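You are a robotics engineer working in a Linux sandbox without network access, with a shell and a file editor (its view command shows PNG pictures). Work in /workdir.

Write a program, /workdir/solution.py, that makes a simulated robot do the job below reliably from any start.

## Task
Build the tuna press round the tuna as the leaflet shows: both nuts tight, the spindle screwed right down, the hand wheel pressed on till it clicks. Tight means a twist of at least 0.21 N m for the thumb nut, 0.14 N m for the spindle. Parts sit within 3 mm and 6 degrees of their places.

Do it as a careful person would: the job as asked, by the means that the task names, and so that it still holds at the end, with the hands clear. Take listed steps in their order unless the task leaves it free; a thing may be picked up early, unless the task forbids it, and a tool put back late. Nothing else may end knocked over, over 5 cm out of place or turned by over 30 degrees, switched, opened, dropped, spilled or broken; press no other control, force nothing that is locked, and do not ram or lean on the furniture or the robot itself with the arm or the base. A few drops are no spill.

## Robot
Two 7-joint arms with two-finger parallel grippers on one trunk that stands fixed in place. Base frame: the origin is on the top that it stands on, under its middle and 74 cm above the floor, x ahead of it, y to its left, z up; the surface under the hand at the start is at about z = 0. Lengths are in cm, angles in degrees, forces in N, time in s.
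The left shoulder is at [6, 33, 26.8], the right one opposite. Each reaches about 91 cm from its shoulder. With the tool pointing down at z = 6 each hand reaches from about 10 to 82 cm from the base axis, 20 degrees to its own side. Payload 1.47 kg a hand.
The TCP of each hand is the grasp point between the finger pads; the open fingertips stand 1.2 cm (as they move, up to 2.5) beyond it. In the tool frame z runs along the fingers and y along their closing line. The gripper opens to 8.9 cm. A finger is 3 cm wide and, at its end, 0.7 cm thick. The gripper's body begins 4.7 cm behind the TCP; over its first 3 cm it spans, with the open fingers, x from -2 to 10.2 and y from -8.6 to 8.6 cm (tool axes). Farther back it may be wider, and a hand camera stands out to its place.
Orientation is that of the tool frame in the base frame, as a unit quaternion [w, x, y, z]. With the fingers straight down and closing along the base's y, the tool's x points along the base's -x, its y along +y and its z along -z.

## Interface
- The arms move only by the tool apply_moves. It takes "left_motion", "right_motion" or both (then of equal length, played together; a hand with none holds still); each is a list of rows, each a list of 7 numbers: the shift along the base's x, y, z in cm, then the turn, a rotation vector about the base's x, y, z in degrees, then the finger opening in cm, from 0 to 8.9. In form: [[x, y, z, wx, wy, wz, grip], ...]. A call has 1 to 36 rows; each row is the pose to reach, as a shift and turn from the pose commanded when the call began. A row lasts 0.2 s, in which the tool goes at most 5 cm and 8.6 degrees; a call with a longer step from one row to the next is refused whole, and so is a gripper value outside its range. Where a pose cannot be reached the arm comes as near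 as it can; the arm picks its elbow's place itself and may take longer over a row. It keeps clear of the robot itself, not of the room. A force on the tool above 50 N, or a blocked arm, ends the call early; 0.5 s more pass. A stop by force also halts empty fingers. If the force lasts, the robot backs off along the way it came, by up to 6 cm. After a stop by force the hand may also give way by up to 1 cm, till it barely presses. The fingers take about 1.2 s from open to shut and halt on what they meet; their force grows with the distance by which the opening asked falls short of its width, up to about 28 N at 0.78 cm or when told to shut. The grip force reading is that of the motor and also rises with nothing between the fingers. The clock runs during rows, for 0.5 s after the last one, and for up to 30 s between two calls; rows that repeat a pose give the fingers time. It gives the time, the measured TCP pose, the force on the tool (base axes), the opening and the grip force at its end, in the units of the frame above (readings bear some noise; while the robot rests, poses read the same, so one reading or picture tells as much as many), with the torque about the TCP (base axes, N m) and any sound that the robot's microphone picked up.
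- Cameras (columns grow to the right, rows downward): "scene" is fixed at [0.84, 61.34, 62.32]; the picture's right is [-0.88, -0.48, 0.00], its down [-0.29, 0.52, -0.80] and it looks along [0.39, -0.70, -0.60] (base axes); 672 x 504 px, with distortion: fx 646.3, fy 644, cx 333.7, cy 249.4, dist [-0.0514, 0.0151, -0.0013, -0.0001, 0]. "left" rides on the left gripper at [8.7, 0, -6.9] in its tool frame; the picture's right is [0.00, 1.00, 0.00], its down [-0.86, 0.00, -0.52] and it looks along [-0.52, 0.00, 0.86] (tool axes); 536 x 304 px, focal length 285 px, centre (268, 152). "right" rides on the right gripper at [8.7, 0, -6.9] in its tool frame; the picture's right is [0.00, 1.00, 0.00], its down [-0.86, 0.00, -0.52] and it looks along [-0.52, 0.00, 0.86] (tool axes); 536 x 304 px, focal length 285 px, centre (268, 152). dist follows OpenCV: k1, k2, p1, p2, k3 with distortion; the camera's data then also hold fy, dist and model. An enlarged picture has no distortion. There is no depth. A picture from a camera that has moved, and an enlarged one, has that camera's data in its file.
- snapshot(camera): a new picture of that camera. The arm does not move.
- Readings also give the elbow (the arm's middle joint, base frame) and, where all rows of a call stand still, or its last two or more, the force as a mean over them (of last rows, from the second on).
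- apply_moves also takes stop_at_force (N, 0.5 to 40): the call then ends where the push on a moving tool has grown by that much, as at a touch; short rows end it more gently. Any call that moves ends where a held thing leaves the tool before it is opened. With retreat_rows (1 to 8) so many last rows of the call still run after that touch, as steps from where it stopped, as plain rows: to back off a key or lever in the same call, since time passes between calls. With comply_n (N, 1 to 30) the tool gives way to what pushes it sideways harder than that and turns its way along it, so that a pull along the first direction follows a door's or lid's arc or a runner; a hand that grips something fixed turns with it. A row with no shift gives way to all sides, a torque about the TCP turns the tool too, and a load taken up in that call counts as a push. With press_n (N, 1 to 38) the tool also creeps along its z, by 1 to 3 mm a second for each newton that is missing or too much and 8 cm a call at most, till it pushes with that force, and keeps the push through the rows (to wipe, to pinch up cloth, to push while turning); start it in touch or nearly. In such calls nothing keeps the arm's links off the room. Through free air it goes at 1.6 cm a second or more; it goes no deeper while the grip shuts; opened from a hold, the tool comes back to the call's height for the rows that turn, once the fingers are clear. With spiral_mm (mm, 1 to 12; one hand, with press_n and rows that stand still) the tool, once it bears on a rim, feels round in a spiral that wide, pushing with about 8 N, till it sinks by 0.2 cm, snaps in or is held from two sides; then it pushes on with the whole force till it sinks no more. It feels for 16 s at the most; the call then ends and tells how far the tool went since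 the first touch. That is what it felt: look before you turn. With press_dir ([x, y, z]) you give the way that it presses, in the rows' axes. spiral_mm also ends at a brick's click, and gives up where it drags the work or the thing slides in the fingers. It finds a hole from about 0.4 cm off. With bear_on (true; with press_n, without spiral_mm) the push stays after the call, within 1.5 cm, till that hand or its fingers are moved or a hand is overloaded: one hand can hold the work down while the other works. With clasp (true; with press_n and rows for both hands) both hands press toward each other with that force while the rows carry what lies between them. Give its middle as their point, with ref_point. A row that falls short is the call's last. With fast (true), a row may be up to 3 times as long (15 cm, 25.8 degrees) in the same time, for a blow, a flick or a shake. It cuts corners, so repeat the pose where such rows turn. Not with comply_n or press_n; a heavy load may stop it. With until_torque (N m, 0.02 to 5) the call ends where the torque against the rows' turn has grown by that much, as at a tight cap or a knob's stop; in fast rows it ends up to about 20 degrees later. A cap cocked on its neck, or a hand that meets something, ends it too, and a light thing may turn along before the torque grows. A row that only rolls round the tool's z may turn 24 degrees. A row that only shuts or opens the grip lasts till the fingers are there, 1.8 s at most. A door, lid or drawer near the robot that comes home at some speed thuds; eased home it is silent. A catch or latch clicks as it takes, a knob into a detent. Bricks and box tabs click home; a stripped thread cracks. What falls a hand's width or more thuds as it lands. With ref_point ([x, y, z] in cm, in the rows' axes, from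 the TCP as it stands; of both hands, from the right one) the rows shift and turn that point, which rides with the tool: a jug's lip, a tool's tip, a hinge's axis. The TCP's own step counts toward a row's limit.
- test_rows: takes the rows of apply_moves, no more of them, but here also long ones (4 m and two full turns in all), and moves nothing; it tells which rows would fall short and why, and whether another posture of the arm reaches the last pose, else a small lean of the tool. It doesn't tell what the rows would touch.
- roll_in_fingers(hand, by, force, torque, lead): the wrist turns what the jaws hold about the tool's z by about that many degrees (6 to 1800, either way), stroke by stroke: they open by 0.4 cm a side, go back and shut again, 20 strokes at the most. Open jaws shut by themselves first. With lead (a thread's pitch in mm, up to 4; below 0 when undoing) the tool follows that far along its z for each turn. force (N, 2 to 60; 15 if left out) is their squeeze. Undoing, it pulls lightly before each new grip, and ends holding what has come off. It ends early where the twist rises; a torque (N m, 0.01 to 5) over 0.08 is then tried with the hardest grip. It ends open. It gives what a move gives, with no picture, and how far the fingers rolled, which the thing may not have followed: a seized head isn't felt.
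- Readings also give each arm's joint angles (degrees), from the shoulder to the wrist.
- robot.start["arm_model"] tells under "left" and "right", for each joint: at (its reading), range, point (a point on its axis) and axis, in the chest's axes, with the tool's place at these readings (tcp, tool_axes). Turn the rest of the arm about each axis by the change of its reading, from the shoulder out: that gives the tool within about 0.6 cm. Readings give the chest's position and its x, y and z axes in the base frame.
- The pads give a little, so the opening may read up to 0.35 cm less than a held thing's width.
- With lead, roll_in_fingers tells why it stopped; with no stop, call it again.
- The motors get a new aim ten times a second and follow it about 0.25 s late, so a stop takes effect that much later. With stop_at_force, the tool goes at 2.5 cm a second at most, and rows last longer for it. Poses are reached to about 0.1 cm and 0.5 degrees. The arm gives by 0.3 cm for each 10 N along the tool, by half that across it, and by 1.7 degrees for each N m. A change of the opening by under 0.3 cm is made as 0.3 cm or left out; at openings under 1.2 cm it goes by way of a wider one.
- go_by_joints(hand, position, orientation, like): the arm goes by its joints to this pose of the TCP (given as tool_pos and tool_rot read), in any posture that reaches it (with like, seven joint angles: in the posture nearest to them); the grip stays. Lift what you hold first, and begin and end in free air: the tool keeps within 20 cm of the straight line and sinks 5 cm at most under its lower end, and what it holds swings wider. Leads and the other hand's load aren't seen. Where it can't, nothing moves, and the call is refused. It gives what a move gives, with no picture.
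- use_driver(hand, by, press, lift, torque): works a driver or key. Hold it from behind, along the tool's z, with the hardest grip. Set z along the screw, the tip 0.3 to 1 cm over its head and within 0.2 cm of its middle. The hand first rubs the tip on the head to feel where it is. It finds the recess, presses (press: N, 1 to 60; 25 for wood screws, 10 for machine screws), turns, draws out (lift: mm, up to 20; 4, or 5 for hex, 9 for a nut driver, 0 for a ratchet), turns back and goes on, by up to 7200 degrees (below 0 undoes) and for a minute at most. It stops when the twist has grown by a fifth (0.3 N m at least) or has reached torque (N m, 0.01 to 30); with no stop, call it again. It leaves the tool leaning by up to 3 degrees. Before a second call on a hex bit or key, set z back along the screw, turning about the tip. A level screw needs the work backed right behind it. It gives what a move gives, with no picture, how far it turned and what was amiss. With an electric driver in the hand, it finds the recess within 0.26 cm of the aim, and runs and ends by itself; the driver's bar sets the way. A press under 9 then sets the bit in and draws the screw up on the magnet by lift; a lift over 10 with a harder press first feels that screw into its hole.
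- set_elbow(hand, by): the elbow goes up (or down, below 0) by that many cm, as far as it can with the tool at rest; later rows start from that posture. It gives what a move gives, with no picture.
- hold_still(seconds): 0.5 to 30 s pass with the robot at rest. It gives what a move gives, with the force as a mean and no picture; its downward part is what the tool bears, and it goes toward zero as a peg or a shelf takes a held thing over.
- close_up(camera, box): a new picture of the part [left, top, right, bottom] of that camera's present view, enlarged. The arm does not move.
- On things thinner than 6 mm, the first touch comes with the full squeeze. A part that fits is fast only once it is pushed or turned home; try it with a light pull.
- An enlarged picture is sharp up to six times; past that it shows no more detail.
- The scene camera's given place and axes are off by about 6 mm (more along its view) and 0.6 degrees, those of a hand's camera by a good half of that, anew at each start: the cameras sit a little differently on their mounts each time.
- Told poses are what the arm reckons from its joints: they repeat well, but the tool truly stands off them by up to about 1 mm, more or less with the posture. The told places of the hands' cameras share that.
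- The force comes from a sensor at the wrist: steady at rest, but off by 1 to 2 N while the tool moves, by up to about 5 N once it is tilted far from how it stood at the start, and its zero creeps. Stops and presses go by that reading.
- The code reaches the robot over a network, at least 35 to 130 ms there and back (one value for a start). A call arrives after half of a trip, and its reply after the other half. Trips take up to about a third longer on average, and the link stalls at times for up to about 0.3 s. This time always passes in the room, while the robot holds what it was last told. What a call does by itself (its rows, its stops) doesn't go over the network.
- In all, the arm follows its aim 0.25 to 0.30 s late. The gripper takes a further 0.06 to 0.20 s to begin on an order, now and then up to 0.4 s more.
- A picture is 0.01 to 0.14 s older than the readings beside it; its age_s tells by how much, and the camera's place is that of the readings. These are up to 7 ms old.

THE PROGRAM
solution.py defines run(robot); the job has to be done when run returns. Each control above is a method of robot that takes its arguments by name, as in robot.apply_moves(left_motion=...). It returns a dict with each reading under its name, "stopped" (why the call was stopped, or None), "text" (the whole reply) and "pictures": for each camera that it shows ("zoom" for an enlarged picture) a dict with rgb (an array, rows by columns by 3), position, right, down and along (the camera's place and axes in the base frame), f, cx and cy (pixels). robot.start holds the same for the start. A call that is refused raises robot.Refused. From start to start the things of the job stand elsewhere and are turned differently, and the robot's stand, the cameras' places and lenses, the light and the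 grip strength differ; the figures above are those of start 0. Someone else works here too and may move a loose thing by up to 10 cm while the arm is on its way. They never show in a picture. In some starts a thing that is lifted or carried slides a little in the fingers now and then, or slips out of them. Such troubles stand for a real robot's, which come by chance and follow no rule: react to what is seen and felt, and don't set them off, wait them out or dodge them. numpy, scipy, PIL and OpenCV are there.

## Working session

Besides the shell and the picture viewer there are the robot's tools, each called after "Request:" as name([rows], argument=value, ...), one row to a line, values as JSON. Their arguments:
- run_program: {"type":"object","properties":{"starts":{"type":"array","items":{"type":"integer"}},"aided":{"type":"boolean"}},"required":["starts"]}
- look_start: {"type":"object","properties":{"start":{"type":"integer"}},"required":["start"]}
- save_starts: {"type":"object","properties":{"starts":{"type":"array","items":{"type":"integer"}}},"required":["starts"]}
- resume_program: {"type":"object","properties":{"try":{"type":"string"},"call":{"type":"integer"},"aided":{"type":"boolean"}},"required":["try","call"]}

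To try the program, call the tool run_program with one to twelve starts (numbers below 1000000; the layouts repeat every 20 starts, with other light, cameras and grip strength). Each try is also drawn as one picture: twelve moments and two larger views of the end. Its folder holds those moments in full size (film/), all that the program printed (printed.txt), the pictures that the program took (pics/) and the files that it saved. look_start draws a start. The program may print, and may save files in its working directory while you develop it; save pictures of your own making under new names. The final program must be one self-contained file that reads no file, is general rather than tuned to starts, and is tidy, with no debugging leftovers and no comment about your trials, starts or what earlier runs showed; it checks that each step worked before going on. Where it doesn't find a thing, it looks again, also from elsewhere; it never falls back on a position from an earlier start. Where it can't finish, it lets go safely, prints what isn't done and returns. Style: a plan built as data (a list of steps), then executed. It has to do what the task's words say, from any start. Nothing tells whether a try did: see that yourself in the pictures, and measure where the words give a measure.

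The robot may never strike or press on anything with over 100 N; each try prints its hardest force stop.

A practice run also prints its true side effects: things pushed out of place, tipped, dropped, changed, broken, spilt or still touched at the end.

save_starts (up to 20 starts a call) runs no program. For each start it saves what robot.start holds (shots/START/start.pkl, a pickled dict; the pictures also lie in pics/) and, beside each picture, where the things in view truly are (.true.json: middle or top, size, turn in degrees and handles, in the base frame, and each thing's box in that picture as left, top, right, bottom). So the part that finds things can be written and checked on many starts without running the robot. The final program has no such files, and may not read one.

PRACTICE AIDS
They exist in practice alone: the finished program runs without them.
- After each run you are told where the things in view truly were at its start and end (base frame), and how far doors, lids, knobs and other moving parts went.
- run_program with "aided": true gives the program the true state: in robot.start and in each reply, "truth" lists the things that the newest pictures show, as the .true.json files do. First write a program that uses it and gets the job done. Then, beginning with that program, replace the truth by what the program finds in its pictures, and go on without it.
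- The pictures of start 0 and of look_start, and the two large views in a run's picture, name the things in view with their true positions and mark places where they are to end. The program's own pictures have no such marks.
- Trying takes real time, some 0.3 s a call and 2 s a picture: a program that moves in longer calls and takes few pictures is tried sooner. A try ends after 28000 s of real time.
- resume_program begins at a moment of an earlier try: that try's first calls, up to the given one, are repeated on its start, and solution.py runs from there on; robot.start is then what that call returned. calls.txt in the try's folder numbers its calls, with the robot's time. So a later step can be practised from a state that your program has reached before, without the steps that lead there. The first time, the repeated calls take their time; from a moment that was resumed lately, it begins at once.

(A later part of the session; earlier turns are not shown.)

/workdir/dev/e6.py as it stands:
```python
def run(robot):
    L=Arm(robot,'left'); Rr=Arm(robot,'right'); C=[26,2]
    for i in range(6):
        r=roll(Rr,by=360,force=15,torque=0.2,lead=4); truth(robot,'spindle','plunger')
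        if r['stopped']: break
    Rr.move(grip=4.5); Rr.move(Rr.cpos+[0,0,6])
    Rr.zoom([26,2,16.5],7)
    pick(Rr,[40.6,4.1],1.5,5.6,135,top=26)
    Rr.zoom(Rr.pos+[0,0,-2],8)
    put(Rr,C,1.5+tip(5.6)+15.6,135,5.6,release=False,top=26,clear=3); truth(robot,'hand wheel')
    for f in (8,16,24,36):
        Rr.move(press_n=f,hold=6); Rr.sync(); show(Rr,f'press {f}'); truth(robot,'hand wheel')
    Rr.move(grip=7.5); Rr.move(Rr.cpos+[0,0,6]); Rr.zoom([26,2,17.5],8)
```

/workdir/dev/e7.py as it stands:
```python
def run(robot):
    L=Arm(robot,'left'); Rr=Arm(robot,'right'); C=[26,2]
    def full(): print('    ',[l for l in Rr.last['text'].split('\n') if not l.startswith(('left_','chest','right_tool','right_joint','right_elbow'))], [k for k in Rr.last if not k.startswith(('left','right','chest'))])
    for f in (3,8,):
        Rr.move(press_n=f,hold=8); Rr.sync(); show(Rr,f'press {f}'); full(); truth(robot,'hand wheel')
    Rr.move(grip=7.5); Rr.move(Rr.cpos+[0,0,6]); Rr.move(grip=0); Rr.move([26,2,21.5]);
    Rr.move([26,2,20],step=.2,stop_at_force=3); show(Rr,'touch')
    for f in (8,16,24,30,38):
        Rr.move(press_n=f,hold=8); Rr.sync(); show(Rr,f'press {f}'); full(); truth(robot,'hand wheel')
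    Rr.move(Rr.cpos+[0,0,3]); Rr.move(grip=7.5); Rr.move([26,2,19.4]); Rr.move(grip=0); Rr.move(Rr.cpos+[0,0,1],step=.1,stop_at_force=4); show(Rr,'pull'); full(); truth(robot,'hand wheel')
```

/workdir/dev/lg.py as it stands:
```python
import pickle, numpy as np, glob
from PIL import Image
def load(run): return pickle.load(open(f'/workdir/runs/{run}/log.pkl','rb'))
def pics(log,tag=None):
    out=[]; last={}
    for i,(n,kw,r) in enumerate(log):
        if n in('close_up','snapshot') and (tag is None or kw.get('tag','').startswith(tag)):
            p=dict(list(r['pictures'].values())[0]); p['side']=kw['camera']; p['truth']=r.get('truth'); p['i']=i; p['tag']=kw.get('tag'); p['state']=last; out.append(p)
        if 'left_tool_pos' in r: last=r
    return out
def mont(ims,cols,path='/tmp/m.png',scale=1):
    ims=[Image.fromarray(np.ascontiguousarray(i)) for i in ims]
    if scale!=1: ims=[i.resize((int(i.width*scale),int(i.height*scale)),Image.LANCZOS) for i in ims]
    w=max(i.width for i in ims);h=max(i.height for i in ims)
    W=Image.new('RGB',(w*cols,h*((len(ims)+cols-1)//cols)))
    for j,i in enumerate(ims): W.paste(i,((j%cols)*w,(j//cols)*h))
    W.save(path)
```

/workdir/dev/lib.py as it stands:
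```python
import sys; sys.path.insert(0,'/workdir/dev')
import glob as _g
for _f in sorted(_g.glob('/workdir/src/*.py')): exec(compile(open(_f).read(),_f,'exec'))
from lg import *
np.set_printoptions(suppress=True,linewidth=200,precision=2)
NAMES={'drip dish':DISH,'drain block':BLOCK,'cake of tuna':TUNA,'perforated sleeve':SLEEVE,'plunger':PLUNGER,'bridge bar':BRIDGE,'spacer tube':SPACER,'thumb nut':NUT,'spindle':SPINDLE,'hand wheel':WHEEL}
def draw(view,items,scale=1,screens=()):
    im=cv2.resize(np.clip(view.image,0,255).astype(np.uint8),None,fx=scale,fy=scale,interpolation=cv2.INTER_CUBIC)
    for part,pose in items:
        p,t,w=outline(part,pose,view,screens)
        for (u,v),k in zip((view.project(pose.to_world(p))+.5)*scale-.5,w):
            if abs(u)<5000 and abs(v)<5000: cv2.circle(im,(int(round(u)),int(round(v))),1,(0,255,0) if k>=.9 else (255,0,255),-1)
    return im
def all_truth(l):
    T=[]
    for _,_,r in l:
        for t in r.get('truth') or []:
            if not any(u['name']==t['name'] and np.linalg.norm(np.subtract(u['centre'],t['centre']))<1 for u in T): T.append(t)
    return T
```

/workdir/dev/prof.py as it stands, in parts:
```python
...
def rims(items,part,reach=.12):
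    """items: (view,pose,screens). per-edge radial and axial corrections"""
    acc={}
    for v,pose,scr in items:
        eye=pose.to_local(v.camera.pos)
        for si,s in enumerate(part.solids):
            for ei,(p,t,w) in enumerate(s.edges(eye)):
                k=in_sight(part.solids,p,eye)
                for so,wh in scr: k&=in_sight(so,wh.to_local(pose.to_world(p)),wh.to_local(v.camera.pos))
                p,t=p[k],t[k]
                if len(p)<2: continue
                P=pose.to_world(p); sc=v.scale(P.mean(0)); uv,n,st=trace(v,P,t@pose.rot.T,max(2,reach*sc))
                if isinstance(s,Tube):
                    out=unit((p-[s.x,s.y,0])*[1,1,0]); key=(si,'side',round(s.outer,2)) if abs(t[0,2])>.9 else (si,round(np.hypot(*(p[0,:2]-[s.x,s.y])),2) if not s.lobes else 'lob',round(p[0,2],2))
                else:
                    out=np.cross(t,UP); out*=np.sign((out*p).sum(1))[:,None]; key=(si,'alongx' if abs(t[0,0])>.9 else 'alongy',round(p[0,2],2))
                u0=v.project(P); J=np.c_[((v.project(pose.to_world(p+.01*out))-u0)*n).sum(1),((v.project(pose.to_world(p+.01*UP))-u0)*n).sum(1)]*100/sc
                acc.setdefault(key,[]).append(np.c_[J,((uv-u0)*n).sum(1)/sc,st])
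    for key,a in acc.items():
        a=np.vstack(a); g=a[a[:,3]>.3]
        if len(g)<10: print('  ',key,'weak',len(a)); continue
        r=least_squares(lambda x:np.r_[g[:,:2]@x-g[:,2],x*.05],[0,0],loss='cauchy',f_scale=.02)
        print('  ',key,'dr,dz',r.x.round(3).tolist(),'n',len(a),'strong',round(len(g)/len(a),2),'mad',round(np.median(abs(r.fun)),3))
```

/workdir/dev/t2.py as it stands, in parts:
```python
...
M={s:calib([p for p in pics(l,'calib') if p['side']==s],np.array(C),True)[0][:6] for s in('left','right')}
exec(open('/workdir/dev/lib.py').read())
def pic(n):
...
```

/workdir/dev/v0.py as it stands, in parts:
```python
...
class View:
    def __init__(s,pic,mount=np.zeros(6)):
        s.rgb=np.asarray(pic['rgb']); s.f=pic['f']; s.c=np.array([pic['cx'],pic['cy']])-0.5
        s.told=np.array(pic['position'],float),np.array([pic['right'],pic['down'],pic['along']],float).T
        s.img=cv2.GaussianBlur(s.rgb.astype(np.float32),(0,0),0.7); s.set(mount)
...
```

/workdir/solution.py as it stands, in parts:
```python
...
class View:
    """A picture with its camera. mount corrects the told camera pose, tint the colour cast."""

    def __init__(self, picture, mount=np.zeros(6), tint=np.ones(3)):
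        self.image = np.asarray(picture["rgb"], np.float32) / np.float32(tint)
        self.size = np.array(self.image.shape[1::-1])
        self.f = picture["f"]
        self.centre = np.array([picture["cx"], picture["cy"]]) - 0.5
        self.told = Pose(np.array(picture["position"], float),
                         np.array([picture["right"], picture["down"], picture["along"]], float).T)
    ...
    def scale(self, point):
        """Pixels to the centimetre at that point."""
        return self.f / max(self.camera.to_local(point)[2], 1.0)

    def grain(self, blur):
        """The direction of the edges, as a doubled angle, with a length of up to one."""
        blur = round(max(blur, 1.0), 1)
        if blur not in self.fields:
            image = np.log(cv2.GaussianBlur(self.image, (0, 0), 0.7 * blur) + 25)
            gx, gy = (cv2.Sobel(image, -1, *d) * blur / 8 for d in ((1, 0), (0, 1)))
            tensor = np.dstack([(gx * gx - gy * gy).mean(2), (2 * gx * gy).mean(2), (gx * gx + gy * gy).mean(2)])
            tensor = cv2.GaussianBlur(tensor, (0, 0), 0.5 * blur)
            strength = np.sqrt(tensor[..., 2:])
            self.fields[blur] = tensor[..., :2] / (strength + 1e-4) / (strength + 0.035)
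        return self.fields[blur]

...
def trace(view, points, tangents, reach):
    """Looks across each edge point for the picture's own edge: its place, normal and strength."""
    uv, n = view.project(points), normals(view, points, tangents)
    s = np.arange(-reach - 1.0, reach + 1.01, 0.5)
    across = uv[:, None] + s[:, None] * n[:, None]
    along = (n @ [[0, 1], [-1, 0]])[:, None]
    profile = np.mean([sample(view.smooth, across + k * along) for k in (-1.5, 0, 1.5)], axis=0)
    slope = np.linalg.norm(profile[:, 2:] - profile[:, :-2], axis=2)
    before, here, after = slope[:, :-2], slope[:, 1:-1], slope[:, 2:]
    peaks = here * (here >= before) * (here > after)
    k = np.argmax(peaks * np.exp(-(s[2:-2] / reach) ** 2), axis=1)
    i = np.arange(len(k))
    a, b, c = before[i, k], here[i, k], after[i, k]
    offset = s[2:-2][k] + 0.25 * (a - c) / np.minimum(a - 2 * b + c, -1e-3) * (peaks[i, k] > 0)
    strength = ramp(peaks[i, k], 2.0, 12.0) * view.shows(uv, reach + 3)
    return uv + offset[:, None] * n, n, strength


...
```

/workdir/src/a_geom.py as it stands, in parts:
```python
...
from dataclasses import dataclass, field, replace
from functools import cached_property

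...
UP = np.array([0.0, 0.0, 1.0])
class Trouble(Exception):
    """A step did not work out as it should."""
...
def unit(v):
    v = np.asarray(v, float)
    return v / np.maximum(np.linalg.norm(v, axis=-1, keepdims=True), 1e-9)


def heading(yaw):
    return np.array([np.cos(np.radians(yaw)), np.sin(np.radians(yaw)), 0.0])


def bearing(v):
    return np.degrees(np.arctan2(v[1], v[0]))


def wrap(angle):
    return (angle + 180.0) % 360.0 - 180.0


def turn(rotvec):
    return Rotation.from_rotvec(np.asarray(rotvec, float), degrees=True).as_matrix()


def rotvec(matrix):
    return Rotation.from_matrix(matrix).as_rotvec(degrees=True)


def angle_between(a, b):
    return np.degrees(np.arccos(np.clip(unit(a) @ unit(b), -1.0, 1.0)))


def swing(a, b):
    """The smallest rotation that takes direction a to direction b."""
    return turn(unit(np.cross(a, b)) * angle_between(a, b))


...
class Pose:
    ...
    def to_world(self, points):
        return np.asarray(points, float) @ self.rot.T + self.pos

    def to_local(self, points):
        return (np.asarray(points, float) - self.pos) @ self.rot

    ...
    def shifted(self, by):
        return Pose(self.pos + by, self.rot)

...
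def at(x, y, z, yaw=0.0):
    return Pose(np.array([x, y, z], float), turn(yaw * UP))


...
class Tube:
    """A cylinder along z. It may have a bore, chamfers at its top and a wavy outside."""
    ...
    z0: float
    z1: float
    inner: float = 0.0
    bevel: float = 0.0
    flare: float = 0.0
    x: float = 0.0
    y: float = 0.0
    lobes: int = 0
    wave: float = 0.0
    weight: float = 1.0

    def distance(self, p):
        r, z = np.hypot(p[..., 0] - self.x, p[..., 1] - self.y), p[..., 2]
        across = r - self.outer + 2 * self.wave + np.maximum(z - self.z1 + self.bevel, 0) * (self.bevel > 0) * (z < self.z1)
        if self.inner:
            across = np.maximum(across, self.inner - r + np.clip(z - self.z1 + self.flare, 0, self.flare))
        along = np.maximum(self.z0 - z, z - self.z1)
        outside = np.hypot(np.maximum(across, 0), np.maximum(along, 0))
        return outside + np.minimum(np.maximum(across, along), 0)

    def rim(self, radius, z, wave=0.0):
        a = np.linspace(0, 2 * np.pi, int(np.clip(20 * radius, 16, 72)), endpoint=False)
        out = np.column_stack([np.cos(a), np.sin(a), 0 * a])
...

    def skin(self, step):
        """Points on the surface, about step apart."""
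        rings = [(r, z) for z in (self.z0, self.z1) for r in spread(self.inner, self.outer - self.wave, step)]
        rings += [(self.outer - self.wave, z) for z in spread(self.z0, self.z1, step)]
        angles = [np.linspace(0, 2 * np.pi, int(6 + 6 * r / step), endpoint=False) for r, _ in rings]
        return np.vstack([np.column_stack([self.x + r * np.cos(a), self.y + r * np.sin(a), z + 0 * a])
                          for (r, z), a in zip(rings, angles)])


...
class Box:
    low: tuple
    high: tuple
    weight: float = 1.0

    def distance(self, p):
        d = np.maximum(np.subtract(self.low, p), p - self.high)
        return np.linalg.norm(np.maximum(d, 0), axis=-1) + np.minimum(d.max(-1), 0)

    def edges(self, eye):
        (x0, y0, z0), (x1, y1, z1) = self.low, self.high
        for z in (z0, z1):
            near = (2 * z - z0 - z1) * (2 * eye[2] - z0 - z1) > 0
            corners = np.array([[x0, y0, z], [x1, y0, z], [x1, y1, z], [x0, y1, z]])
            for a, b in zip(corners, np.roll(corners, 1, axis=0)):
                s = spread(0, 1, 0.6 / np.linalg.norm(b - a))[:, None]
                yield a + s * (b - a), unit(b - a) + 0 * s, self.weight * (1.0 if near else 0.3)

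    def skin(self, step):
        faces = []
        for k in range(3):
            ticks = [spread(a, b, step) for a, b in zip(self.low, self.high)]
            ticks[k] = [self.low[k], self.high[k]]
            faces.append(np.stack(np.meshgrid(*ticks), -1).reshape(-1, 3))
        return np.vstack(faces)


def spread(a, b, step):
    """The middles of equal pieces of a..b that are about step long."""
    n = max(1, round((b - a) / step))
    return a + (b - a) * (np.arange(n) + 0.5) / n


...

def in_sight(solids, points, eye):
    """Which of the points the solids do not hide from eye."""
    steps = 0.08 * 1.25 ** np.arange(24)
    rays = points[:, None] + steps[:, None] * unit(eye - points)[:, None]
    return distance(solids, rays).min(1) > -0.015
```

View /tmp/m.png

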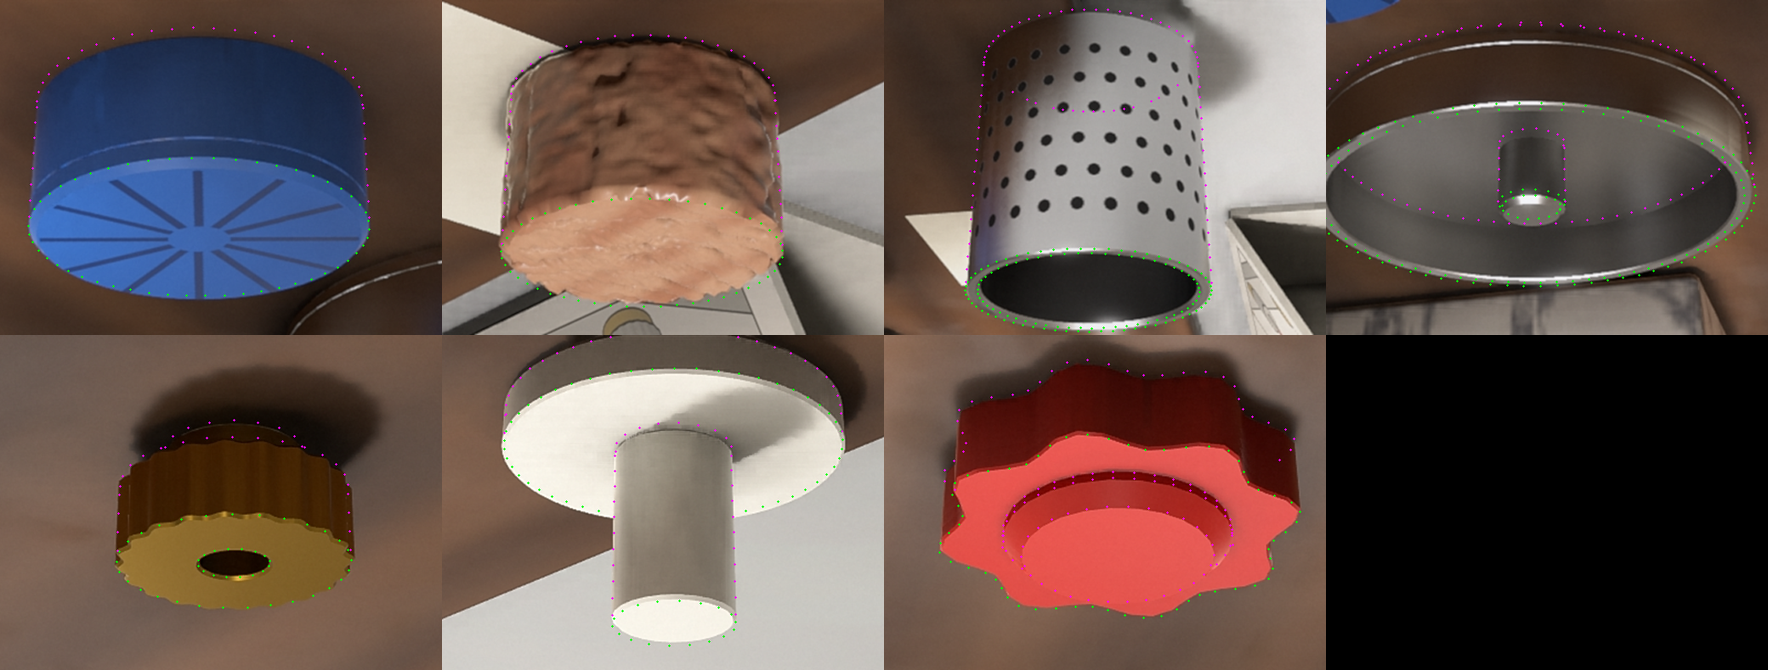

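```bash
cd /workdir && grep -n "press_n" dev/e6.py dev/e7.py | cut -c1-260; python3 - <<'E'
s=open('src/a_geom.py').read()
s=s.replace('''    wave: float = 0.0
    weight: float = 1.0

    def distance(self, p):
        r, z =''','''    wave: float = 0.0
    weight: float = 1.0
    paint: str = ""
    hatch: str = ""

    def distance(self, p):
        r, z =''')
s=s.replace('''    def skin(self, step):
        """Points on the surface, about step apart."""''','''    def streaks(self, eye):
        """Points on the side toward eye, and the way that threads or highlights run there."""
        a = bearing(eye[:2] - [self.x, self.y]) + np.array([-30, -10, 10, 30])
        out = np.repeat([heading(angle) for angle in a], 6, axis=0)
        points = self.outer * out + [self.x, self.y, 0] + np.tile(spread(self.z0, self.z1, (self.z1 - self.z0) / 6), 4)[:, None] * UP
        yield points, np.cross(UP, out) if self.hatch == "round" else 0 * out + UP, 1.0

    def skin(self, step):
        """Points on the surface, about step apart."""''')
s=s.replace('''    high: tuple
    weight: float = 1.0
''','''    high: tuple
    weight: float = 1.0
    paint: str = ""
    hatch: str = ""
''')
a=s.index('def in_sight')
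s=s[:a]+'''def in_sight(solids, points, eye, reach):
    """Which of the points the solids do not hide from eye, within reach of them."""
    rays = points[:, None] + np.arange(0.1, reach, 0.2)[:, None] * unit(eye - points)[:, None]
    return distance(solids, rays).min(1) > -0.015
'''
open('src/a_geom.py','w').write(s)
E
cat > src/b_parts.py <<'E'


# ---------------------------------------------------------------------------- the parts

@dataclass(frozen=True)
class Part:
    """A kind of part. Its frame has its origin under its foot and z along its axis."""
    name: str
    solids: tuple
    paint: str
    width: float = 0.0      # between the fingers
    tips: float = 0.0       # height of the fingertips when it is taken from above
    waist: float = 0.0      # height at which it is taken from the side
    squeeze: float = 1.2    # by how much the opening asked falls short of the width
    repeat: float = 0.0     # the turn after which it looks the same again; 0 if it is round

    @cached_property
    def height(self):
        return max(s.z1 if isinstance(s, Tube) else s.high[2] for s in self.solids)

    @cached_property
    def radius(self):
        return max(s.outer if isinstance(s, Tube) else s.high[1] for s in self.solids)

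    @cached_property
    def middle(self):
        return self.height / 2 * UP

    @cached_property
    def skins(self):
        """Points on the surface, by their paint."""
        step = np.clip(self.radius / 3, 0.3, 1.2)
        paints = {s.paint or self.paint for s in self.solids}
        return {paint: np.vstack([s.skin(step) for s in self.solids if (s.paint or self.paint) == paint]) for paint in paints}

    @cached_property
    def skin(self):
        return np.vstack(list(self.skins.values()))

    @cached_property
    def span(self):
        return np.linalg.norm(np.ptp(self.skin, axis=0))


DISH = Part("drip dish", (Tube(5.15, 0.3, 1.78, inner=4.9), Tube(4.9, 0, 0.4, weight=0.2), Tube(0.78, 0.4, 2.0, bevel=0.1)),
            "metal", width=1.6, tips=0.7)
BLOCK = Part("drain block", (Tube(2.63, 0, 2.1, bevel=0.15),), "blue", width=5.3, tips=0.5, waist=1.05)
TUNA = Part("tuna", (Tube(2.45, 0, 3.0),), "flesh", width=5.0, tips=0.6, waist=1.5, squeeze=0.7)
SLEEVE = Part("sleeve", (Tube(3.05, 0, 6.35, inner=2.75),), "metal", width=6.1, tips=3.4, waist=3.8)
PLUNGER = Part("plunger", (Tube(2.63, 0, 0.75), Tube(0.9, 0.75, 3.4)), "white", width=1.8, tips=1.6)
SPACER = Part("spacer", (Tube(1.0, 0, 9.3, inner=0.47, flare=0.18),), "black", width=2.0, tips=6.5, waist=6.5)
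BUSHES = tuple(Tube(0.85, 1.2, 1.22, inner=0.45, x=x, weight=2, paint="brass") for x in (-8, 8))
BRIDGE = Part("bridge", (Box((-9.5, -1.6, 0), (9.5, 1.6, 1.2)), Tube(1.3, 1.2, 1.8, inner=0.63, flare=0.17, paint="brass"), *BUSHES),
              "metal", width=3.2, tips=-0.2, repeat=180)
NUT = Part("thumb nut", (Tube(1.46, 0.5, 1.5, inner=0.45), Tube(0.9, 0, 0.5, inner=0.45)), "brass", width=3.0, tips=0.5, waist=1.0)
SPINDLE = Part("spindle", (Tube(0.6, 0, 2.1, hatch="round"), Tube(1.47, 2.1, 3.7, hatch="along"),
                           Tube(0.5, 3.7, 4.8, bevel=0.12, hatch="along")), "metal", width=3.0, tips=2.4, waist=2.9)
WHEEL = Part("hand wheel", (Tube(2.85, 0, 1.3, lobes=8, wave=0.21), Tube(1.8, 1.3, 1.7, bevel=0.3, weight=0.4)),
             "red", width=5.3, tips=0.3, waist=0.65, repeat=45)

# The fixed things, in the frame of the press: its origin is on the table under the middle of the
# ring, x points away from the robot and the rods stand on y.
BOARD_TOP, PLINTH_TOP, ROD_TOP, ROD_OFFSET = 1.2, 4.2, 15.8, 8.0
TABLE = Box((-100, -100, -5), (100, 100, 0))
BOARD = Box((-10, -40, 0), (20, 40, BOARD_TOP))
PLINTH = Box((-6.49, -10.47, BOARD_TOP), (6.49, 10.47, PLINTH_TOP - 0.14), weight=0.5)
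RING = Part("brass ring", (Tube(5.88, 0, 0.55, inner=5.32, flare=0.2),), "brass")
RODS = tuple(Tube(0.39, PLINTH_TOP, ROD_TOP, bevel=0.09, y=y, weight=0.5) for y in (-ROD_OFFSET, ROD_OFFSET))
PRESS = Part("press", (replace(RING.solids[0], z0=PLINTH_TOP, z1=PLINTH_TOP + RING.height, paint="brass"), PLINTH, *RODS), "metal")
CUP = Tube(1.2, BOARD_TOP, 2.8, inner=0.7, x=9, y=-17)
BRIDGE_REST_TOP = 2.4
BRIDGE_RESTS = tuple(Box((14, y - 0.6, BOARD_TOP), (19, y + 0.6, BRIDGE_REST_TOP)) for y in (-30, -21))
WALLS = (Box((-100, -70, 0), (100, -59, 150)), Box((42, -100, 0), (50, 100, 150)))
LEAFLET = Part("leaflet", (Box((0, -21, -0.4), (29.7, 21, 0)),), "any")
LEAFLET_STAND = Pose(np.array([22.4, 0.0, 0.3]), turn([0, -63, 0]))
E
cat > src/c_vision.py <<'E'


# ---------------------------------------------------------------------------- seeing

def ramp(value, low, high):
    return np.clip((value - low) / (high - low), 0.0, 1.0)


def sample(image, uv):
    flat = uv.reshape(-1, 2).astype(np.float32)
    padded = np.resize(flat, (len(flat) // 1000 + 1, 1000, 2))
    values = cv2.remap(image, padded, None, cv2.INTER_LINEAR, borderMode=cv2.BORDER_CONSTANT)
    return values.reshape(-1, *image.shape[2:])[:len(flat)].reshape(uv.shape[:-1] + image.shape[2:])


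def grid(middle, reach, step):
    """Points on the table in a square round the middle."""
    ticks = np.arange(-reach, reach + step / 2, step)
    return np.stack(np.meshgrid(middle[0] + ticks, middle[1] + ticks, [0.0]), -1).reshape(-1, 3)


# How well a pixel fits each paint, from 0 to 1, given the logarithms of its red, green and blue.
PAINTS = {
    "blue": lambda r, g, b: ramp(b - r, 0.3, 0.5),
    "red": lambda r, g, b: ramp(r - g, 0.5, 0.7) * ramp(g - b, 0.3, 0.15),
    "brass": lambda r, g, b: ramp(g - b, 0.45, 0.75),
    "flesh": lambda r, g, b: ramp(r - b, 0.2, 0.35) * ramp(g - b, 0.6, 0.45) * ramp(r - g, 0.6, 0.45) * ramp(r, 4.5, 4.9),
    "white": lambda r, g, b: ramp(abs(r - b), 0.32, 0.16) * ramp(g, 4.5, 4.9),
    "black": lambda r, g, b: ramp(abs(r - b), 0.4, 0.2) * ramp(g, 4.8, 4.4),
    "metal": lambda r, g, b: 0.5 + 0.5 * ramp(abs(r - b), 0.32, 0.16),
    "any": lambda r, g, b: np.ones_like(r),
}


class View:
    """A picture with its camera. mount corrects the told camera pose, tint the colour cast."""

    def __init__(self, picture, mount, tint):
        self.image = np.asarray(picture["rgb"], np.float32) / np.float32(tint)
        self.size = np.array(self.image.shape[1::-1])
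        self.f = picture["f"]
        self.centre = np.array([picture["cx"], picture["cy"]]) - 0.5
        self.told = Pose(np.array(picture["position"], float),
                         np.array([picture["right"], picture["down"], picture["along"]], float).T)
        self.smooth = cv2.GaussianBlur(self.image, (0, 0), 0.8)
        self.screens = []
        self.fields = {}
        self.correct(mount)

    def correct(self, mount):
        self.camera = self.told @ Pose(mount[:3], turn(mount[3:]))

    def project(self, points):
        q = self.camera.to_local(points)
        return self.centre + self.f * q[..., :2] / np.maximum(q[..., 2:], 1.0)

    def shows(self, uv, border=3):
        return np.all((uv > border) & (uv < self.size - 1 - border), axis=-1)

    def scale(self, point):
        """Pixels to the centimetre at that point."""
        return self.f / max(self.camera.to_local(point)[2], 1.0)

    def normals(self, points, tangents):
        along = unit(self.project(points + 0.01 * tangents) - self.project(points))
        return np.stack([along[..., 1], -along[..., 0]], -1)

    def grain(self, blur):
        """The direction of the edges, as a doubled angle, with a length of up to one."""
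        blur = round(2 * max(blur, 1.0)) / 2
        if blur not in self.fields:
            image = np.log(cv2.GaussianBlur(self.image, (0, 0), 0.7 * blur) + 25)
            gx, gy = (cv2.Sobel(image, -1, *d) * blur / 8 for d in ((1, 0), (0, 1)))
            tensor = np.dstack([(gx * gx - gy * gy).mean(2), (2 * gx * gy).mean(2), (gx * gx + gy * gy).mean(2)])
            tensor = cv2.GaussianBlur(tensor, (0, 0), 0.5 * blur)
            strength = np.sqrt(tensor[..., 2:])
            self.fields[blur] = tensor[..., :2] / (strength + 1e-4) / (strength + 0.035)
        return self.fields[blur]

    def paint(self, name):
        if name not in self.fields:
            self.fields[name] = PAINTS[name](*np.log(self.smooth + 6).transpose(2, 0, 1)).astype(np.float32)
        return self.fields[name]

    def sees(self, part, pose, points):
        """Which of the part's points neither the part itself nor one of the screens hides."""
        seen = in_sight(part.solids, points, pose.to_local(self.camera.pos), min(part.span, 14))
        points = pose.to_world(points)
        for solids, where in self.screens:
            seen &= in_sight(solids, where.to_local(points), where.to_local(self.camera.pos), 14)
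        return seen

    def outline(self, part, pose, streaks=False):
        """The part's edges that show: points, tangents and weights, in the part's frame."""
        eye = pose.to_local(self.camera.pos)
        edges = [edge for solid in part.solids for edge in solid.edges(eye)]
        if streaks and abs(unit(eye)[2]) < 0.75:
            edges += [edge for solid in part.solids if solid.hatch for edge in solid.streaks(eye)]
        points, tangents = (np.vstack([edge[k] for edge in edges]) for k in (0, 1))
        weights = np.concatenate([np.full(len(edge[0]), edge[2]) for edge in edges])
        seen = self.sees(part, pose, points)
        return points[seen], tangents[seen], weights[seen]

    def likeness(self, part, pose, shifts, blur):
        """For each shift of the pose: how like the part the picture is, and the share that it shows."""
        points, tangents, weights = self.outline(part, pose, streaks=True)
        if not len(points):
            return np.zeros((2, len(shifts)))
        points = pose.to_world(points)
        n = self.normals(points, tangents @ pose.rot.T)
        doubled = np.column_stack([n[:, 0] ** 2 - n[:, 1] ** 2, 2 * n[:, 0] * n[:, 1]])
        uv = self.project(points + shifts[:, None])
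        shown = self.shows(uv) * weights
        agreement = np.sum(sample(self.grain(blur * self.scale(points.mean(0))), uv) * doubled, axis=-1)
        score = np.maximum(np.sum(agreement * shown, axis=1), 0) / (shown.sum(1) + 1e-6)
        for paint, skin in part.skins.items():
            skin = skin[distance(part.solids, skin + 0.1 * pose.rot[2]) > 0.03]
            uv = self.project(pose.to_world(skin[self.sees(part, pose, skin)]) + shifts[:, None])
            score *= (np.sum(sample(self.paint(paint), uv) * self.shows(uv), axis=1) + 0.5) / (self.shows(uv).sum(1) + 1)
        return np.array([score, shown.sum(1) / weights.sum()])

    def scan(self, part, rot, places, step):
        """The same for the part, turned by rot, with its middle at each of many places."""
        uv = self.project(places + 0.4 * part.height * abs(rot[2, 2]) * UP)
        size = int(part.radius * self.scale(self.camera.pos * [1, 1, 0]) / 2) * 4 + 5
        edgy = cv2.dilate(np.linalg.norm(self.grain(1.5), axis=2), np.ones((size, size)))
        worth = np.flatnonzero(sample(edgy * cv2.blur(self.paint(part.paint), (size, size)), uv) > 0.1)
        result = np.array([np.zeros(len(places)), self.shows(uv)])
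        tiles = np.floor(places[worth, :2] / (50 * step)) @ [1, 1000]
        for tile in np.unique(tiles):
            chosen = worth[tiles == tile]
            middle = places[chosen].mean(0)
            result[:, chosen] = self.likeness(part, Pose(middle - rot @ part.middle, rot), places[chosen] - middle, 0.6 * step)
        return result

    def trace(self, points, tangents, reach):
        """Looks across each edge point for the picture's own edge: its place, normal and strength."""
        uv, n = self.project(points), self.normals(points, tangents)
        s = np.arange(-reach - 1.0, reach + 1.01, 0.5)
        across = uv[:, None] + s[:, None] * n[:, None]
        along = (n @ [[0, 1], [-1, 0]])[:, None]
        profile = np.mean([sample(self.smooth, across + k * along) for k in (-1.5, 0, 1.5)], axis=0)
        slope = np.linalg.norm(profile[:, 2:] - profile[:, :-2], axis=2)
        before, here, after = slope[:, :-2], slope[:, 1:-1], slope[:, 2:]
        peaks = here * (here >= before) * (here > after)
        i, k = np.arange(len(uv)), np.argmax(peaks * np.exp(-(s[2:-2] / reach) ** 2), axis=1)
        a, b, c = before[i, k], here[i, k], after[i, k]
        offset = s[2:-2][k] + 0.25 * (a - c) / np.minimum(a - 2 * b + c, -1e-3) * (peaks[i, k] > 0)
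        return uv + offset[:, None] * n, n, ramp(peaks[i, k], 2.0, 12.0) * self.shows(uv, reach + 3)


def pooled(results):
    """One score from the likeness and the share shown in each of several views."""
    scores, shares = np.moveaxis(np.array(results), 1, 0)
    return np.sum(scores * shares, axis=0) / np.maximum(shares.sum(0), 0.8)


def best_match(views, part, poses, shifts, blur):
    """The best score among the poses with each of the shifts, and the pose that has it."""
    scores = np.array([pooled([view.likeness(part, pose, shifts, blur) for view in views]) for pose in poses])
    i, k = np.unravel_index(np.argmax(scores), scores.shape)
    return scores[i, k], poses[i].shifted(shifts[k])


def score_at(views, part, pose):
    return best_match(views, part, [pose], np.zeros((1, 3)), 0.08)[0]


def fit(views, part, pose_of, count, reaches=(0.25, 0.15, 0.1), prior=0.05):
    """Finds the count parameters of pose_of that lay the part's edges on those in the views."""
    x = np.zeros(count)
    for reach in reaches:
        pose, found = pose_of(x), []
        for view in views:
            points, tangents, weights = view.outline(part, pose)
            scale = view.scale(pose.to_world(part.middle))
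            uv, n, strength = view.trace(pose.to_world(points), tangents @ pose.rot.T, max(2.0, reach * scale))
            found.append((view, points, uv, n / scale / (0.4 * reach), weights * strength))

        def misfit(x):
            pose, terms = pose_of(x), [prior * x]
            for view, points, uv, n, weights in found:
                errors = np.sum((view.project(pose.to_world(points)) - uv) * n, axis=1)
                terms.append(np.sign(errors) * np.sqrt(weights * np.log1p(errors ** 2)))
            return np.concatenate(terms)

        x = least_squares(misfit, x, max_nfev=20, xtol=1e-4).x
    return x
E
cat > src/d_arm.py <<'E'


# ---------------------------------------------------------------------------- the arms

WIDE_OPEN = 8.9
CAMERA = Pose(np.array([8.7, 0.0, -6.9]), turn([0, -31.1, 0]) @ turn([0, 0, 90]))
FRAME, FOCAL = np.array([536, 304]), 285.0
BODY = (Box((-2.6, -5.2, -8), (2.6, 5.2, -4.7)), Box((-3.8, -5.2, -16), (3.8, 5.2, -8)),
        Box((-6.1, -2, -12.2), (-3.8, 2, -8.2)), Box((3.8, -1, -13), (8, 1, -8.5)),
        Box((7, -1.8, -10), (10.6, 1.8, -6.2)), Tube(5.5, -28, -16))


def fingertips(opening):
    """How far the fingertips stand beyond the TCP; they swing on links 5.5 cm long."""
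    return np.sqrt(5.5 ** 2 - (opening / 2 - 0.9) ** 2) - 3.0


def fingers(opening):
    """The fingers with their links, as boxes in the tool frame."""
    tip, inner = fingertips(opening), opening / 2
    sections = ((1.55, 0.85, 0, 4.2), (1.25, 1.6, 0.9, 4.2), (1.5, 2.2, 3.8, 5), (1.5, 3.6, 4.9, 6), (1.5, 5.2, 5.8, 9))
    return tuple(Box((-x, min(side * inner, side * (inner + thick)), tip - end), (x, max(side * inner, side * (inner + thick)), tip - begin))
                 for x, thick, begin, end in sections for side in (-1, 1))


@lru_cache(maxsize=None)
def hand_skin(opening):
    return np.vstack([box.skin(0.4 if k < 4 else 0.9) for k, box in enumerate(fingers(opening))] + [s.skin(1.2) for s in BODY])


class Slipped(Trouble):
    """The held part has left the fingers."""


class Arm:
    """One arm with its hand and camera: what it last read, and the moves that it can make."""

    def __init__(self, robot, side):
        self.robot, self.side = robot, side
        start = robot.start
        chest = Pose(np.array(start["chest position"]), np.array(start["chest axes"]).T)
        model = start["arm_model"][side]
        self.zero, self.limits = np.array(model["at"]), np.array(model["range"])
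        self.pivots = chest.to_world(model["point"])
        self.axes = unit(model["axis"]) @ chest.rot.T
        self.tool = chest @ Pose(np.array(model["tcp"]), turn(rotvec(np.array(model["tool_axes"]).T)))
        self.read(start)
        self.aim, self.grip = self.pose, WIDE_OPEN
        self.mount, self.tint = np.zeros(6), np.ones(3)
        self.press = None       # the press's frame as this arm reckons it
        self.load = None        # the thing in the fingers
        self.held = None        # its pose in the tool frame
        self.parked = False

    def read(self, reply):
        w, x, y, z = reply[f"{self.side}_tool_rot"]
        self.pose = Pose(np.array(reply[f"{self.side}_tool_pos"]), Rotation.from_quat([x, y, z, w]).as_matrix())
        self.joints = np.array(reply[f"{self.side}_joint angles"])
        self.force = np.array(reply[f"{self.side}_ft_force"])
        self.opening = reply[f"{self.side}_opening"]
        return reply

    def chain(self, joints):
        """The tool's pose at these joint angles, and the pivots and axes of the joints."""
        frame, pivots, axes = Pose(np.zeros(3)), [], []
        for pivot, axis, rot in zip(self.pivots, self.axes, turn(self.axes * (joints - self.zero)[:, None])):
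            pivots.append(frame.to_world(pivot))
            axes.append(frame.rot @ axis)
            frame = frame @ Pose(pivot - rot @ pivot, rot)
        return frame @ self.tool, np.array(pivots), np.array(axes)

    def posture(self, pose):
        """Joint angles for the pose with the elbow straight above the arm's line, or None."""
        sense = np.sign(self.axes[0][2])
        azimuth = bearing(pose.pos - 20 * pose.axis - self.pivots[0])
        upright = swing(pose.axis, -UP) @ pose.rot
        joints = np.array([azimuth * sense, -10, 0, 115, 0, 75, wrap((azimuth - bearing(upright[:, 0])) * sense)])
        free = [0, 1, 3, 4, 5, 6]
        for _ in range(40):
            tool, pivots, axes = self.chain(joints)
            error = np.r_[pose.pos - tool.pos, 20 * np.radians(rotvec(pose.rot @ tool.rot.T))]
            if np.linalg.norm(error) < 0.02:
                inside = np.all((joints > self.limits[:, 0] + 8) & (joints < self.limits[:, 1] - 8))
                return joints if inside and joints[5] > 15 else None
            jacobian = np.hstack([np.cross(axes, tool.pos - pivots), 20 * axes])[free].T
            change = np.degrees(np.linalg.solve(jacobian.T @ jacobian + np.eye(6), jacobian.T @ error))
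            joints[free] += change * min(1.0, 20 / np.abs(change).max())
        return None

    def swing_to(self, pose):
        """Goes to the pose by the joints, which also brings the elbow in."""
        joints = self.posture(pose)
        if joints is None:
            raise Trouble(f"the {self.side} hand does not reach {pose.pos.round(1)}")
        x, y, z, w = Rotation.from_matrix(pose.rot).as_quat().tolist()
        self.parked = False
        reply = self.read(self.robot.go_by_joints(hand=self.side, position=pose.pos.tolist(),
                                                  orientation=[w, x, y, z], like=joints.tolist()))
        self.aim = self.pose if reply["stopped"] else pose
        self.must_pass(reply)

    def move(self, pose=None, grip=None, step=4.0, rest=0, **options):
        """Goes straight to the pose, step cm a row, and stays there for rest more rows."""
        pose = pose or self.aim
        self.grip = self.grip if grip is None else float(np.clip(grip, 0, WIDE_OPEN))
        while True:
            way = np.r_[pose.pos - self.aim.pos, rotvec(pose.rot @ self.aim.rot.T)]
            count = int(max(1, np.ceil(np.linalg.norm(way[:3]) / step), np.ceil(np.linalg.norm(way[3:]) / 8)))
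            shares = np.arange(1, min(count, 36 - rest) + 1) / count
            rows = [[*(way * share).tolist(), self.grip] for share in np.r_[shares, [shares[-1]] * rest]]
            reply = self.read(self.robot.apply_moves(**{f"{self.side}_motion": rows}, **options))
            done = way * shares[-1]
            self.aim = self.pose if reply["stopped"] else Pose(self.aim.pos + done[:3], turn(done[3:]) @ self.aim.rot)
            if self.load and "left the tool" in (reply["stopped"] or ""):
                self.must_pass(reply)
            if reply["stopped"] or shares[-1] == 1:
                return reply

    def go(self, pose=None, **options):
        """A move that is to meet nothing."""
        self.must_pass(self.move(pose, **options))

    def must_pass(self, reply):
        if self.load and "left the tool" in (reply["stopped"] or ""):
            raise Slipped(f"the {self.load.part.name} slipped out")
        if reply["stopped"]:
            raise Trouble(f"the {self.side} hand was stopped: {reply['stopped']}")

    def wait(self):
        self.read(self.robot.hold_still(seconds=0.5))

    def view(self, box):
        """A picture of that part of the camera's frame, once the arm has come to rest."""
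        self.wait()
        picture = self.robot.close_up(camera=self.side, box=[int(v) for v in box])["pictures"]["zoom"]
        view = View(picture, self.mount, self.tint)
        view.screens = [(fingers(min(self.opening, WIDE_OPEN)), self.pose)]
        return view

    def view_of(self, points, margin):
        """A close-up that holds the points, with margin cm round them."""
        q = (self.pose @ CAMERA).to_local(points)
        uv = FRAME / 2 + FOCAL * q[:, :2] / q[:, 2:]
        size = FRAME * np.clip(np.max((np.ptp(uv, axis=0) + 2 * margin * FOCAL / q[:, 2].mean()) / FRAME), 0.2, 1)
        corner = np.clip((uv.min(0) + uv.max(0) - size) / 2, 0, FRAME - size)
        return self.view([*corner, *(corner + size)])
E
sed -i 's/^from functools import cached_property/from functools import cached_property, lru_cache/' src/a_geom.py
cat > src/e_bench.py <<'E'


# ---------------------------------------------------------------------------- what is where

FOUND = 0.3     # the least score that counts as seeing a part


@dataclass(eq=False)
class Thing:
    part: Part
    pose: Pose = None       # None while it is not known
    seat: Pose = None       # where it sits in the press's frame, once it is built in

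    @property
    def middle(self):
        return self.pose.to_world(self.part.middle)


def low_point(part, rot):
    """How far the part reaches below its middle when it is turned by rot."""
    lean = np.radians(angle_between(rot[:, 2], UP))
    return max(s.outer * np.sin(lean) + (part.height / 2 - z) * np.cos(lean)
               for s in part.solids if isinstance(s, Tube) for z in (0 if s is part.solids[0] else s.z0, s.z1)) \
        if lean > 0.01 else part.height / 2


class Bench:
    """The press, its board and the loose things round it."""

    def __init__(self, press, arms):
        self.press = press
        self.posts = tuple(Tube(8, 0, 34, x=arm.pivots[0][0], y=arm.pivots[0][1]) for arm in arms)
        self.leaflet = press @ LEAFLET_STAND
        self.things = []

    def off(self, box, places):
        """How far the places lie outside the outline of a box of the press's frame."""
        return box.distance(self.press.to_local(places) * [1, 1, 0] + box.high[2] * UP - 1e-3 * UP)

    def ground(self, places):
        return np.select([self.off(PLINTH, places) <= 0, self.off(BOARD, places) <= 0], [PLINTH_TOP, BOARD_TOP], 0.0)

    def others(self, skip=None):
        return [thing for thing in self.things if thing.pose and thing is not skip]

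    def screens(self, thing):
        """What may hide the thing from a camera."""
        near = [other for other in self.others(thing) if np.linalg.norm(other.middle - thing.middle) < 16]
        return [(RODS + PRESS.solids[:1], self.press)] + [(other.part.solids, other.pose) for other in near]

    def clearance(self, points, skip=None):
        """The least distance from the points to anything but the thing to skip and the flat tops."""
        fixed = [((*PRESS.solids, CUP, *BRIDGE_RESTS, *WALLS), self.press), (self.posts, at(0, 0, 0)),
                 (LEAFLET.solids, self.leaflet)]
        middle, reach = points.mean(0), np.linalg.norm(np.ptp(points, axis=0)) / 2 + 8
        least = 8.0
        for solids, where in fixed + [(thing.part.solids, thing.pose) for thing in self.others(skip)]:
            local = where.to_local(points)
            for solid in solids:
                if solid.distance(where.to_local(middle)) < reach:
                    least = min(least, solid.distance(local).min())
        return least

    def headroom(self, points):
        return distance((TABLE, BOARD), self.press.to_local(points)).min()

    def attitudes(self, part, places, fallen):
        """The ways in which the part may rest: a rotation, and where its middle can then be."""
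        ground, off_board = self.ground(places), self.off(BOARD, places)
        if part is BRIDGE:
            on_rests = np.linalg.norm(places - self.press.to_world([16.5, -25.5, 0]), axis=1) < 2
            ground = np.where(on_rests, BRIDGE_REST_TOP, ground)
        spins = np.arange(0, part.repeat, 6 if fallen or part is not BRIDGE else 180) if part.repeat else [0]
        rots = [self.press.rot @ turn((90 + spin) * UP) for spin in spins]
        if part is SPINDLE or fallen and part.waist:
            rots += [swing(UP, heading(yaw)) for yaw in range(0, 360, 10 if part is SPACER else 20)]
        if fallen and part not in (BRIDGE, SPACER, SPINDLE, TUNA):
            rots += [turn([180, 0, 0]) @ turn(spin * UP) for spin in spins]
        for rot in rots:
            yield rot, places + (ground + low_point(part, rot))[:, None] * UP
        if part is SLEEVE or fallen and part.radius > 2:
            for side in range(0, 360, 90):
                out = self.press.rot @ heading(side)
                beside = (off_board > 0) & (self.off(BOARD, places - 4 * out) <= 0)
                for lean in (15, 22):
                    rot = turn(lean * np.cross(UP, out))
                    yield rot, places[beside] + low_point(part, rot) * UP

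    def sighting(self, thing, views, near=None, reach=60.0, fallen=False):
        """The best score and pose for the thing in the views, where nothing else is known to be."""
        part = thing.part
        places = grid(self.press.pos if near is None else near, reach, 0.25)
        places = places[np.any([view.shows(view.project(places + 2 * UP), -40) for view in views], axis=0)]
        behind = self.leaflet.to_local(places + part.height / 2 * UP)
        free = (behind[:, 2] > 1) | (np.abs(behind[:, 1]) > 21.5)
        free &= distance(self.posts, places + UP) > 0
        for other in self.others(thing):
            footprint = other.pose.to_local(places + other.middle[2] * UP)
            free &= other.seat is not None or distance([replace(s, inner=0, z0=0, z1=other.part.height) if isinstance(s, Tube) else s
                                                        for s in other.part.solids], footprint) > 0.5 * part.radius
        best = 0.0, None
        for rot, middles in self.attitudes(part, places[free], fallen):
            if len(middles):
                scores = pooled([view.scan(part, rot, middles, 0.25) for view in views])
                if scores.max() > best[0]:
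                    best = scores.max(), Pose(middles[np.argmax(scores)] - rot @ part.middle, rot)
        return best

    def place_leaflet(self, views):
        shifts = np.array([[x, y, 0] for x in np.arange(-2, 2.1, 0.25) for y in np.arange(-10, 10.1, 0.25)]) @ self.press.rot.T
        self.leaflet = best_match(views, LEAFLET, [self.press @ LEAFLET_STAND], shifts, 0.2)[1]
E
python3 - <<'E'
s=open('/workdir/dev/lib.py').read()
s=s.replace("p,t,w=outline(part,pose,view,screens)","p,t,w=view.outline(part,pose)")
open('/workdir/dev/lib.py','w').write(s)
s=open('/workdir/dev/prof.py').read()
s=s.replace("k=in_sight(part.solids,p,eye)","k=v.sees(part,pose,p)").replace("                for so,wh in scr: k&=in_sight(so,wh.to_local(pose.to_world(p)),wh.to_local(v.camera.pos))\n","").replace("trace(v,P,","v.trace(P,").replace("for v,pose,scr in items","for v,pose in items").replace("key=(si,'side',round(s.outer,2))","key=(si,'side',round(s.outer,2))").replace("print('  ',key,","print('  ',*key,")
open('/workdir/dev/prof.py','w').write(s)
E
cat > dev/t6.py <<'E'
from lib import *
import time,sys
M=pickle.load(open('mounts.pkl','rb'))
def tint_of(ps,m,C):
    v=View(ps[0],m,np.ones(3)); g=grid(C,3.5,.1)+4.2*UP; c=np.median(sample(v.smooth,v.project(g)),0); return c/c.mean()
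out={}
for s in range(int(sys.argv[1]),20,2):
    l=load(f'012_start{s}' if s<10 else f'013_start{s}'); T=all_truth(l); C=np.array([t['centre'] for t in T if 'plinth' in t['name']][0][:2])
    tint={sd:tint_of([p for p in pics(l,'calib') if p['side']==sd],M[s,sd],C) for sd in('left','right')}
    vs=[View(p,M[s,p['side']],tint[p['side']]) for p in pics(l,'survey')]
    class Rb: start=l[0][2]
    b=Bench(at(*C,0),[Arm(Rb,'left'),Arm(Rb,'right')]); t0=time.time(); b.place_leaflet(vs)
    lf=[t['centre'] for t in T if 'leaflet' in t['name']][0]; out.setdefault('leaflet',[]).append(str((b.leaflet.pos[:2]-lf[:2]).round(1)))
    inv={v:k for k,v in NAMES.items()}
    for part in (BRIDGE,DISH,BLOCK,TUNA,SLEEVE,PLUNGER,WHEEL,NUT,NUT,SPACER,SPACER,SPINDLE):
        th=Thing(part); sc,th.pose=b.sighting(th,vs); b.things.append(th)
        t=min([t for t in T if t['name']==inv[part]],key=lambda t:np.linalg.norm(t['centre']-th.middle)); e=np.linalg.norm(t['centre']-th.middle)
        bad=e>.6 or abs(th.pose.lean-t['tilt'])>10 or (t['tilt']==90 and abs(wrap(bearing(th.pose.axis)-t['yaw']))>20 and abs(wrap(bearing(th.pose.axis)-t['yaw']+180))>20)
        out.setdefault(part.name,[]).append(f"{int(100*sc)}"+(f"!{s}:{e:.1f}" if bad else '')+(f"({wrap(bearing(th.pose.axis)-t['yaw']):.0f})" if t['tilt']==90 else ''))
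    out.setdefault('t',[]).append(f'{time.time()-t0:.0f}')
    for part in (SPACER,SPINDLE,NUT,SLEEVE): out.setdefault('false '+part.name,[]).append(str(int(100*b.sighting(Thing(part),vs)[0])))
for n,a in out.items(): print(n,' '.join(a))
E
cd dev; export OMP_NUM_THREADS=1 OPENBLAS_NUM_THREADS=1; (python3 t6.py 0 > /tmp/a.txt 2>&1 & python3 t6.py 1 > /tmp/b.txt 2>&1; wait); paste -d'\n' /tmp/a.txt /tmp/b.txt | cut -c1-220
```

```text
dev/e6.py:12:        Rr.move(press_n=f,hold=6); Rr.sync(); show(Rr,f'press {f}'); truth(robot,'hand wheel')
dev/e7.py:5:        Rr.move(press_n=f,hold=8); Rr.sync(); show(Rr,f'press {f}'); full(); truth(robot,'hand wheel')
dev/e7.py:9:        Rr.move(press_n=f,hold=8); Rr.sync(); show(Rr,f'press {f}'); full(); truth(robot,'hand wheel')
Still running in the background as job /tmp/bash_jobs.1000/85890102d1ca (pid 3162).
```

```bash
cd /workdir; J=/tmp/bash_jobs.1000/85890102d1ca; cat $J/rc 2>/dev/null; tail -40 $J/stdout | cut -c1-220; cat $J/stderr | tail; ps aux | grep t6.py | head; cat /tmp/a.txt | head -5; ls src
```

```text
dev/e6.py:12:        Rr.move(press_n=f,hold=6); Rr.sync(); show(Rr,f'press {f}'); truth(robot,'hand wheel')
dev/e7.py:5:        Rr.move(press_n=f,hold=8); Rr.sync(); show(Rr,f'press {f}'); full(); truth(robot,'hand wheel')
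dev/e7.py:9:        Rr.move(press_n=f,hold=8); Rr.sync(); show(Rr,f'press {f}'); full(); truth(robot,'hand wheel')
agent     3201  0.0  0.0   4320  2660 ?        S    17:32   0:00 grep t6.py
a_geom.py
b_parts.py
c_vision.py
d_arm.py
e_bench.py
```

```bash
kill -- -$(cat /tmp/bash_jobs.1000/85890102d1ca/pid) 2>/dev/null; sleep 1; cd /workdir/dev; export OMP_NUM_THREADS=1 OPENBLAS_NUM_THREADS=1; sed 's/range(int(sys.argv\[1\]),20,2)/[2]/' t6.py > /workdir/dev/t6p.py; timeout 400 python3 -m cProfile -s tottime t6p.py 2>&1 | head -34 | cut -c1-170
```

```text
leaflet [-11.6  -0.2]
bridge 28
drip dish 75
drain block 43
tuna 60
sleeve 59
plunger 79
hand wheel 43
thumb nut 56 55
spacer 63 53
spindle 29!2:11.6(-40)
t 77
false spacer 35
false spindle 25
false thumb nut 3
false sleeve 26
         5605146 function calls (5588073 primitive calls) in 134.262 seconds

   Ordered by: internal time

   ncalls  tottime  percall  cumtime  percall filename:lineno(function)
   126934   44.648    0.000   44.648    0.000 {method 'reduce' of 'numpy.ufunc' objects}
    18216   22.228    0.001   34.377    0.002 c_vision.py:53(project)
     4416   18.327    0.004  126.026    0.029 c_vision.py:104(likeness)
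    36536   12.509    0.000   12.536    0.000 a_geom.py:71(to_local)
    13893    9.513    0.001   35.170    0.003 c_vision.py:57(shows)
     9304    6.844    0.001    6.844    0.001 {remap}
    37074    5.399    0.000    5.445    0.000 a_geom.py:117(distance)
     9304    1.134    0.000    1.305    0.000 fromnumeric.py:1533(resize)
     8927    1.110    0.000    6.572    0.001 a_geom.py:208(in_sight)
      375    0.947    0.003  129.388    0.345 c_vision.py:122(scan)
    29933    0.937    0.000    2.699    0.000 a_geom.py:126(rim)
    46363    0.931    0.000    0.931    0.000 {method 'astype' of 'numpy.ndarray' objects}
    66101    0.690    0.000    4.095    0.000 a_geom.py:134(edges)
```

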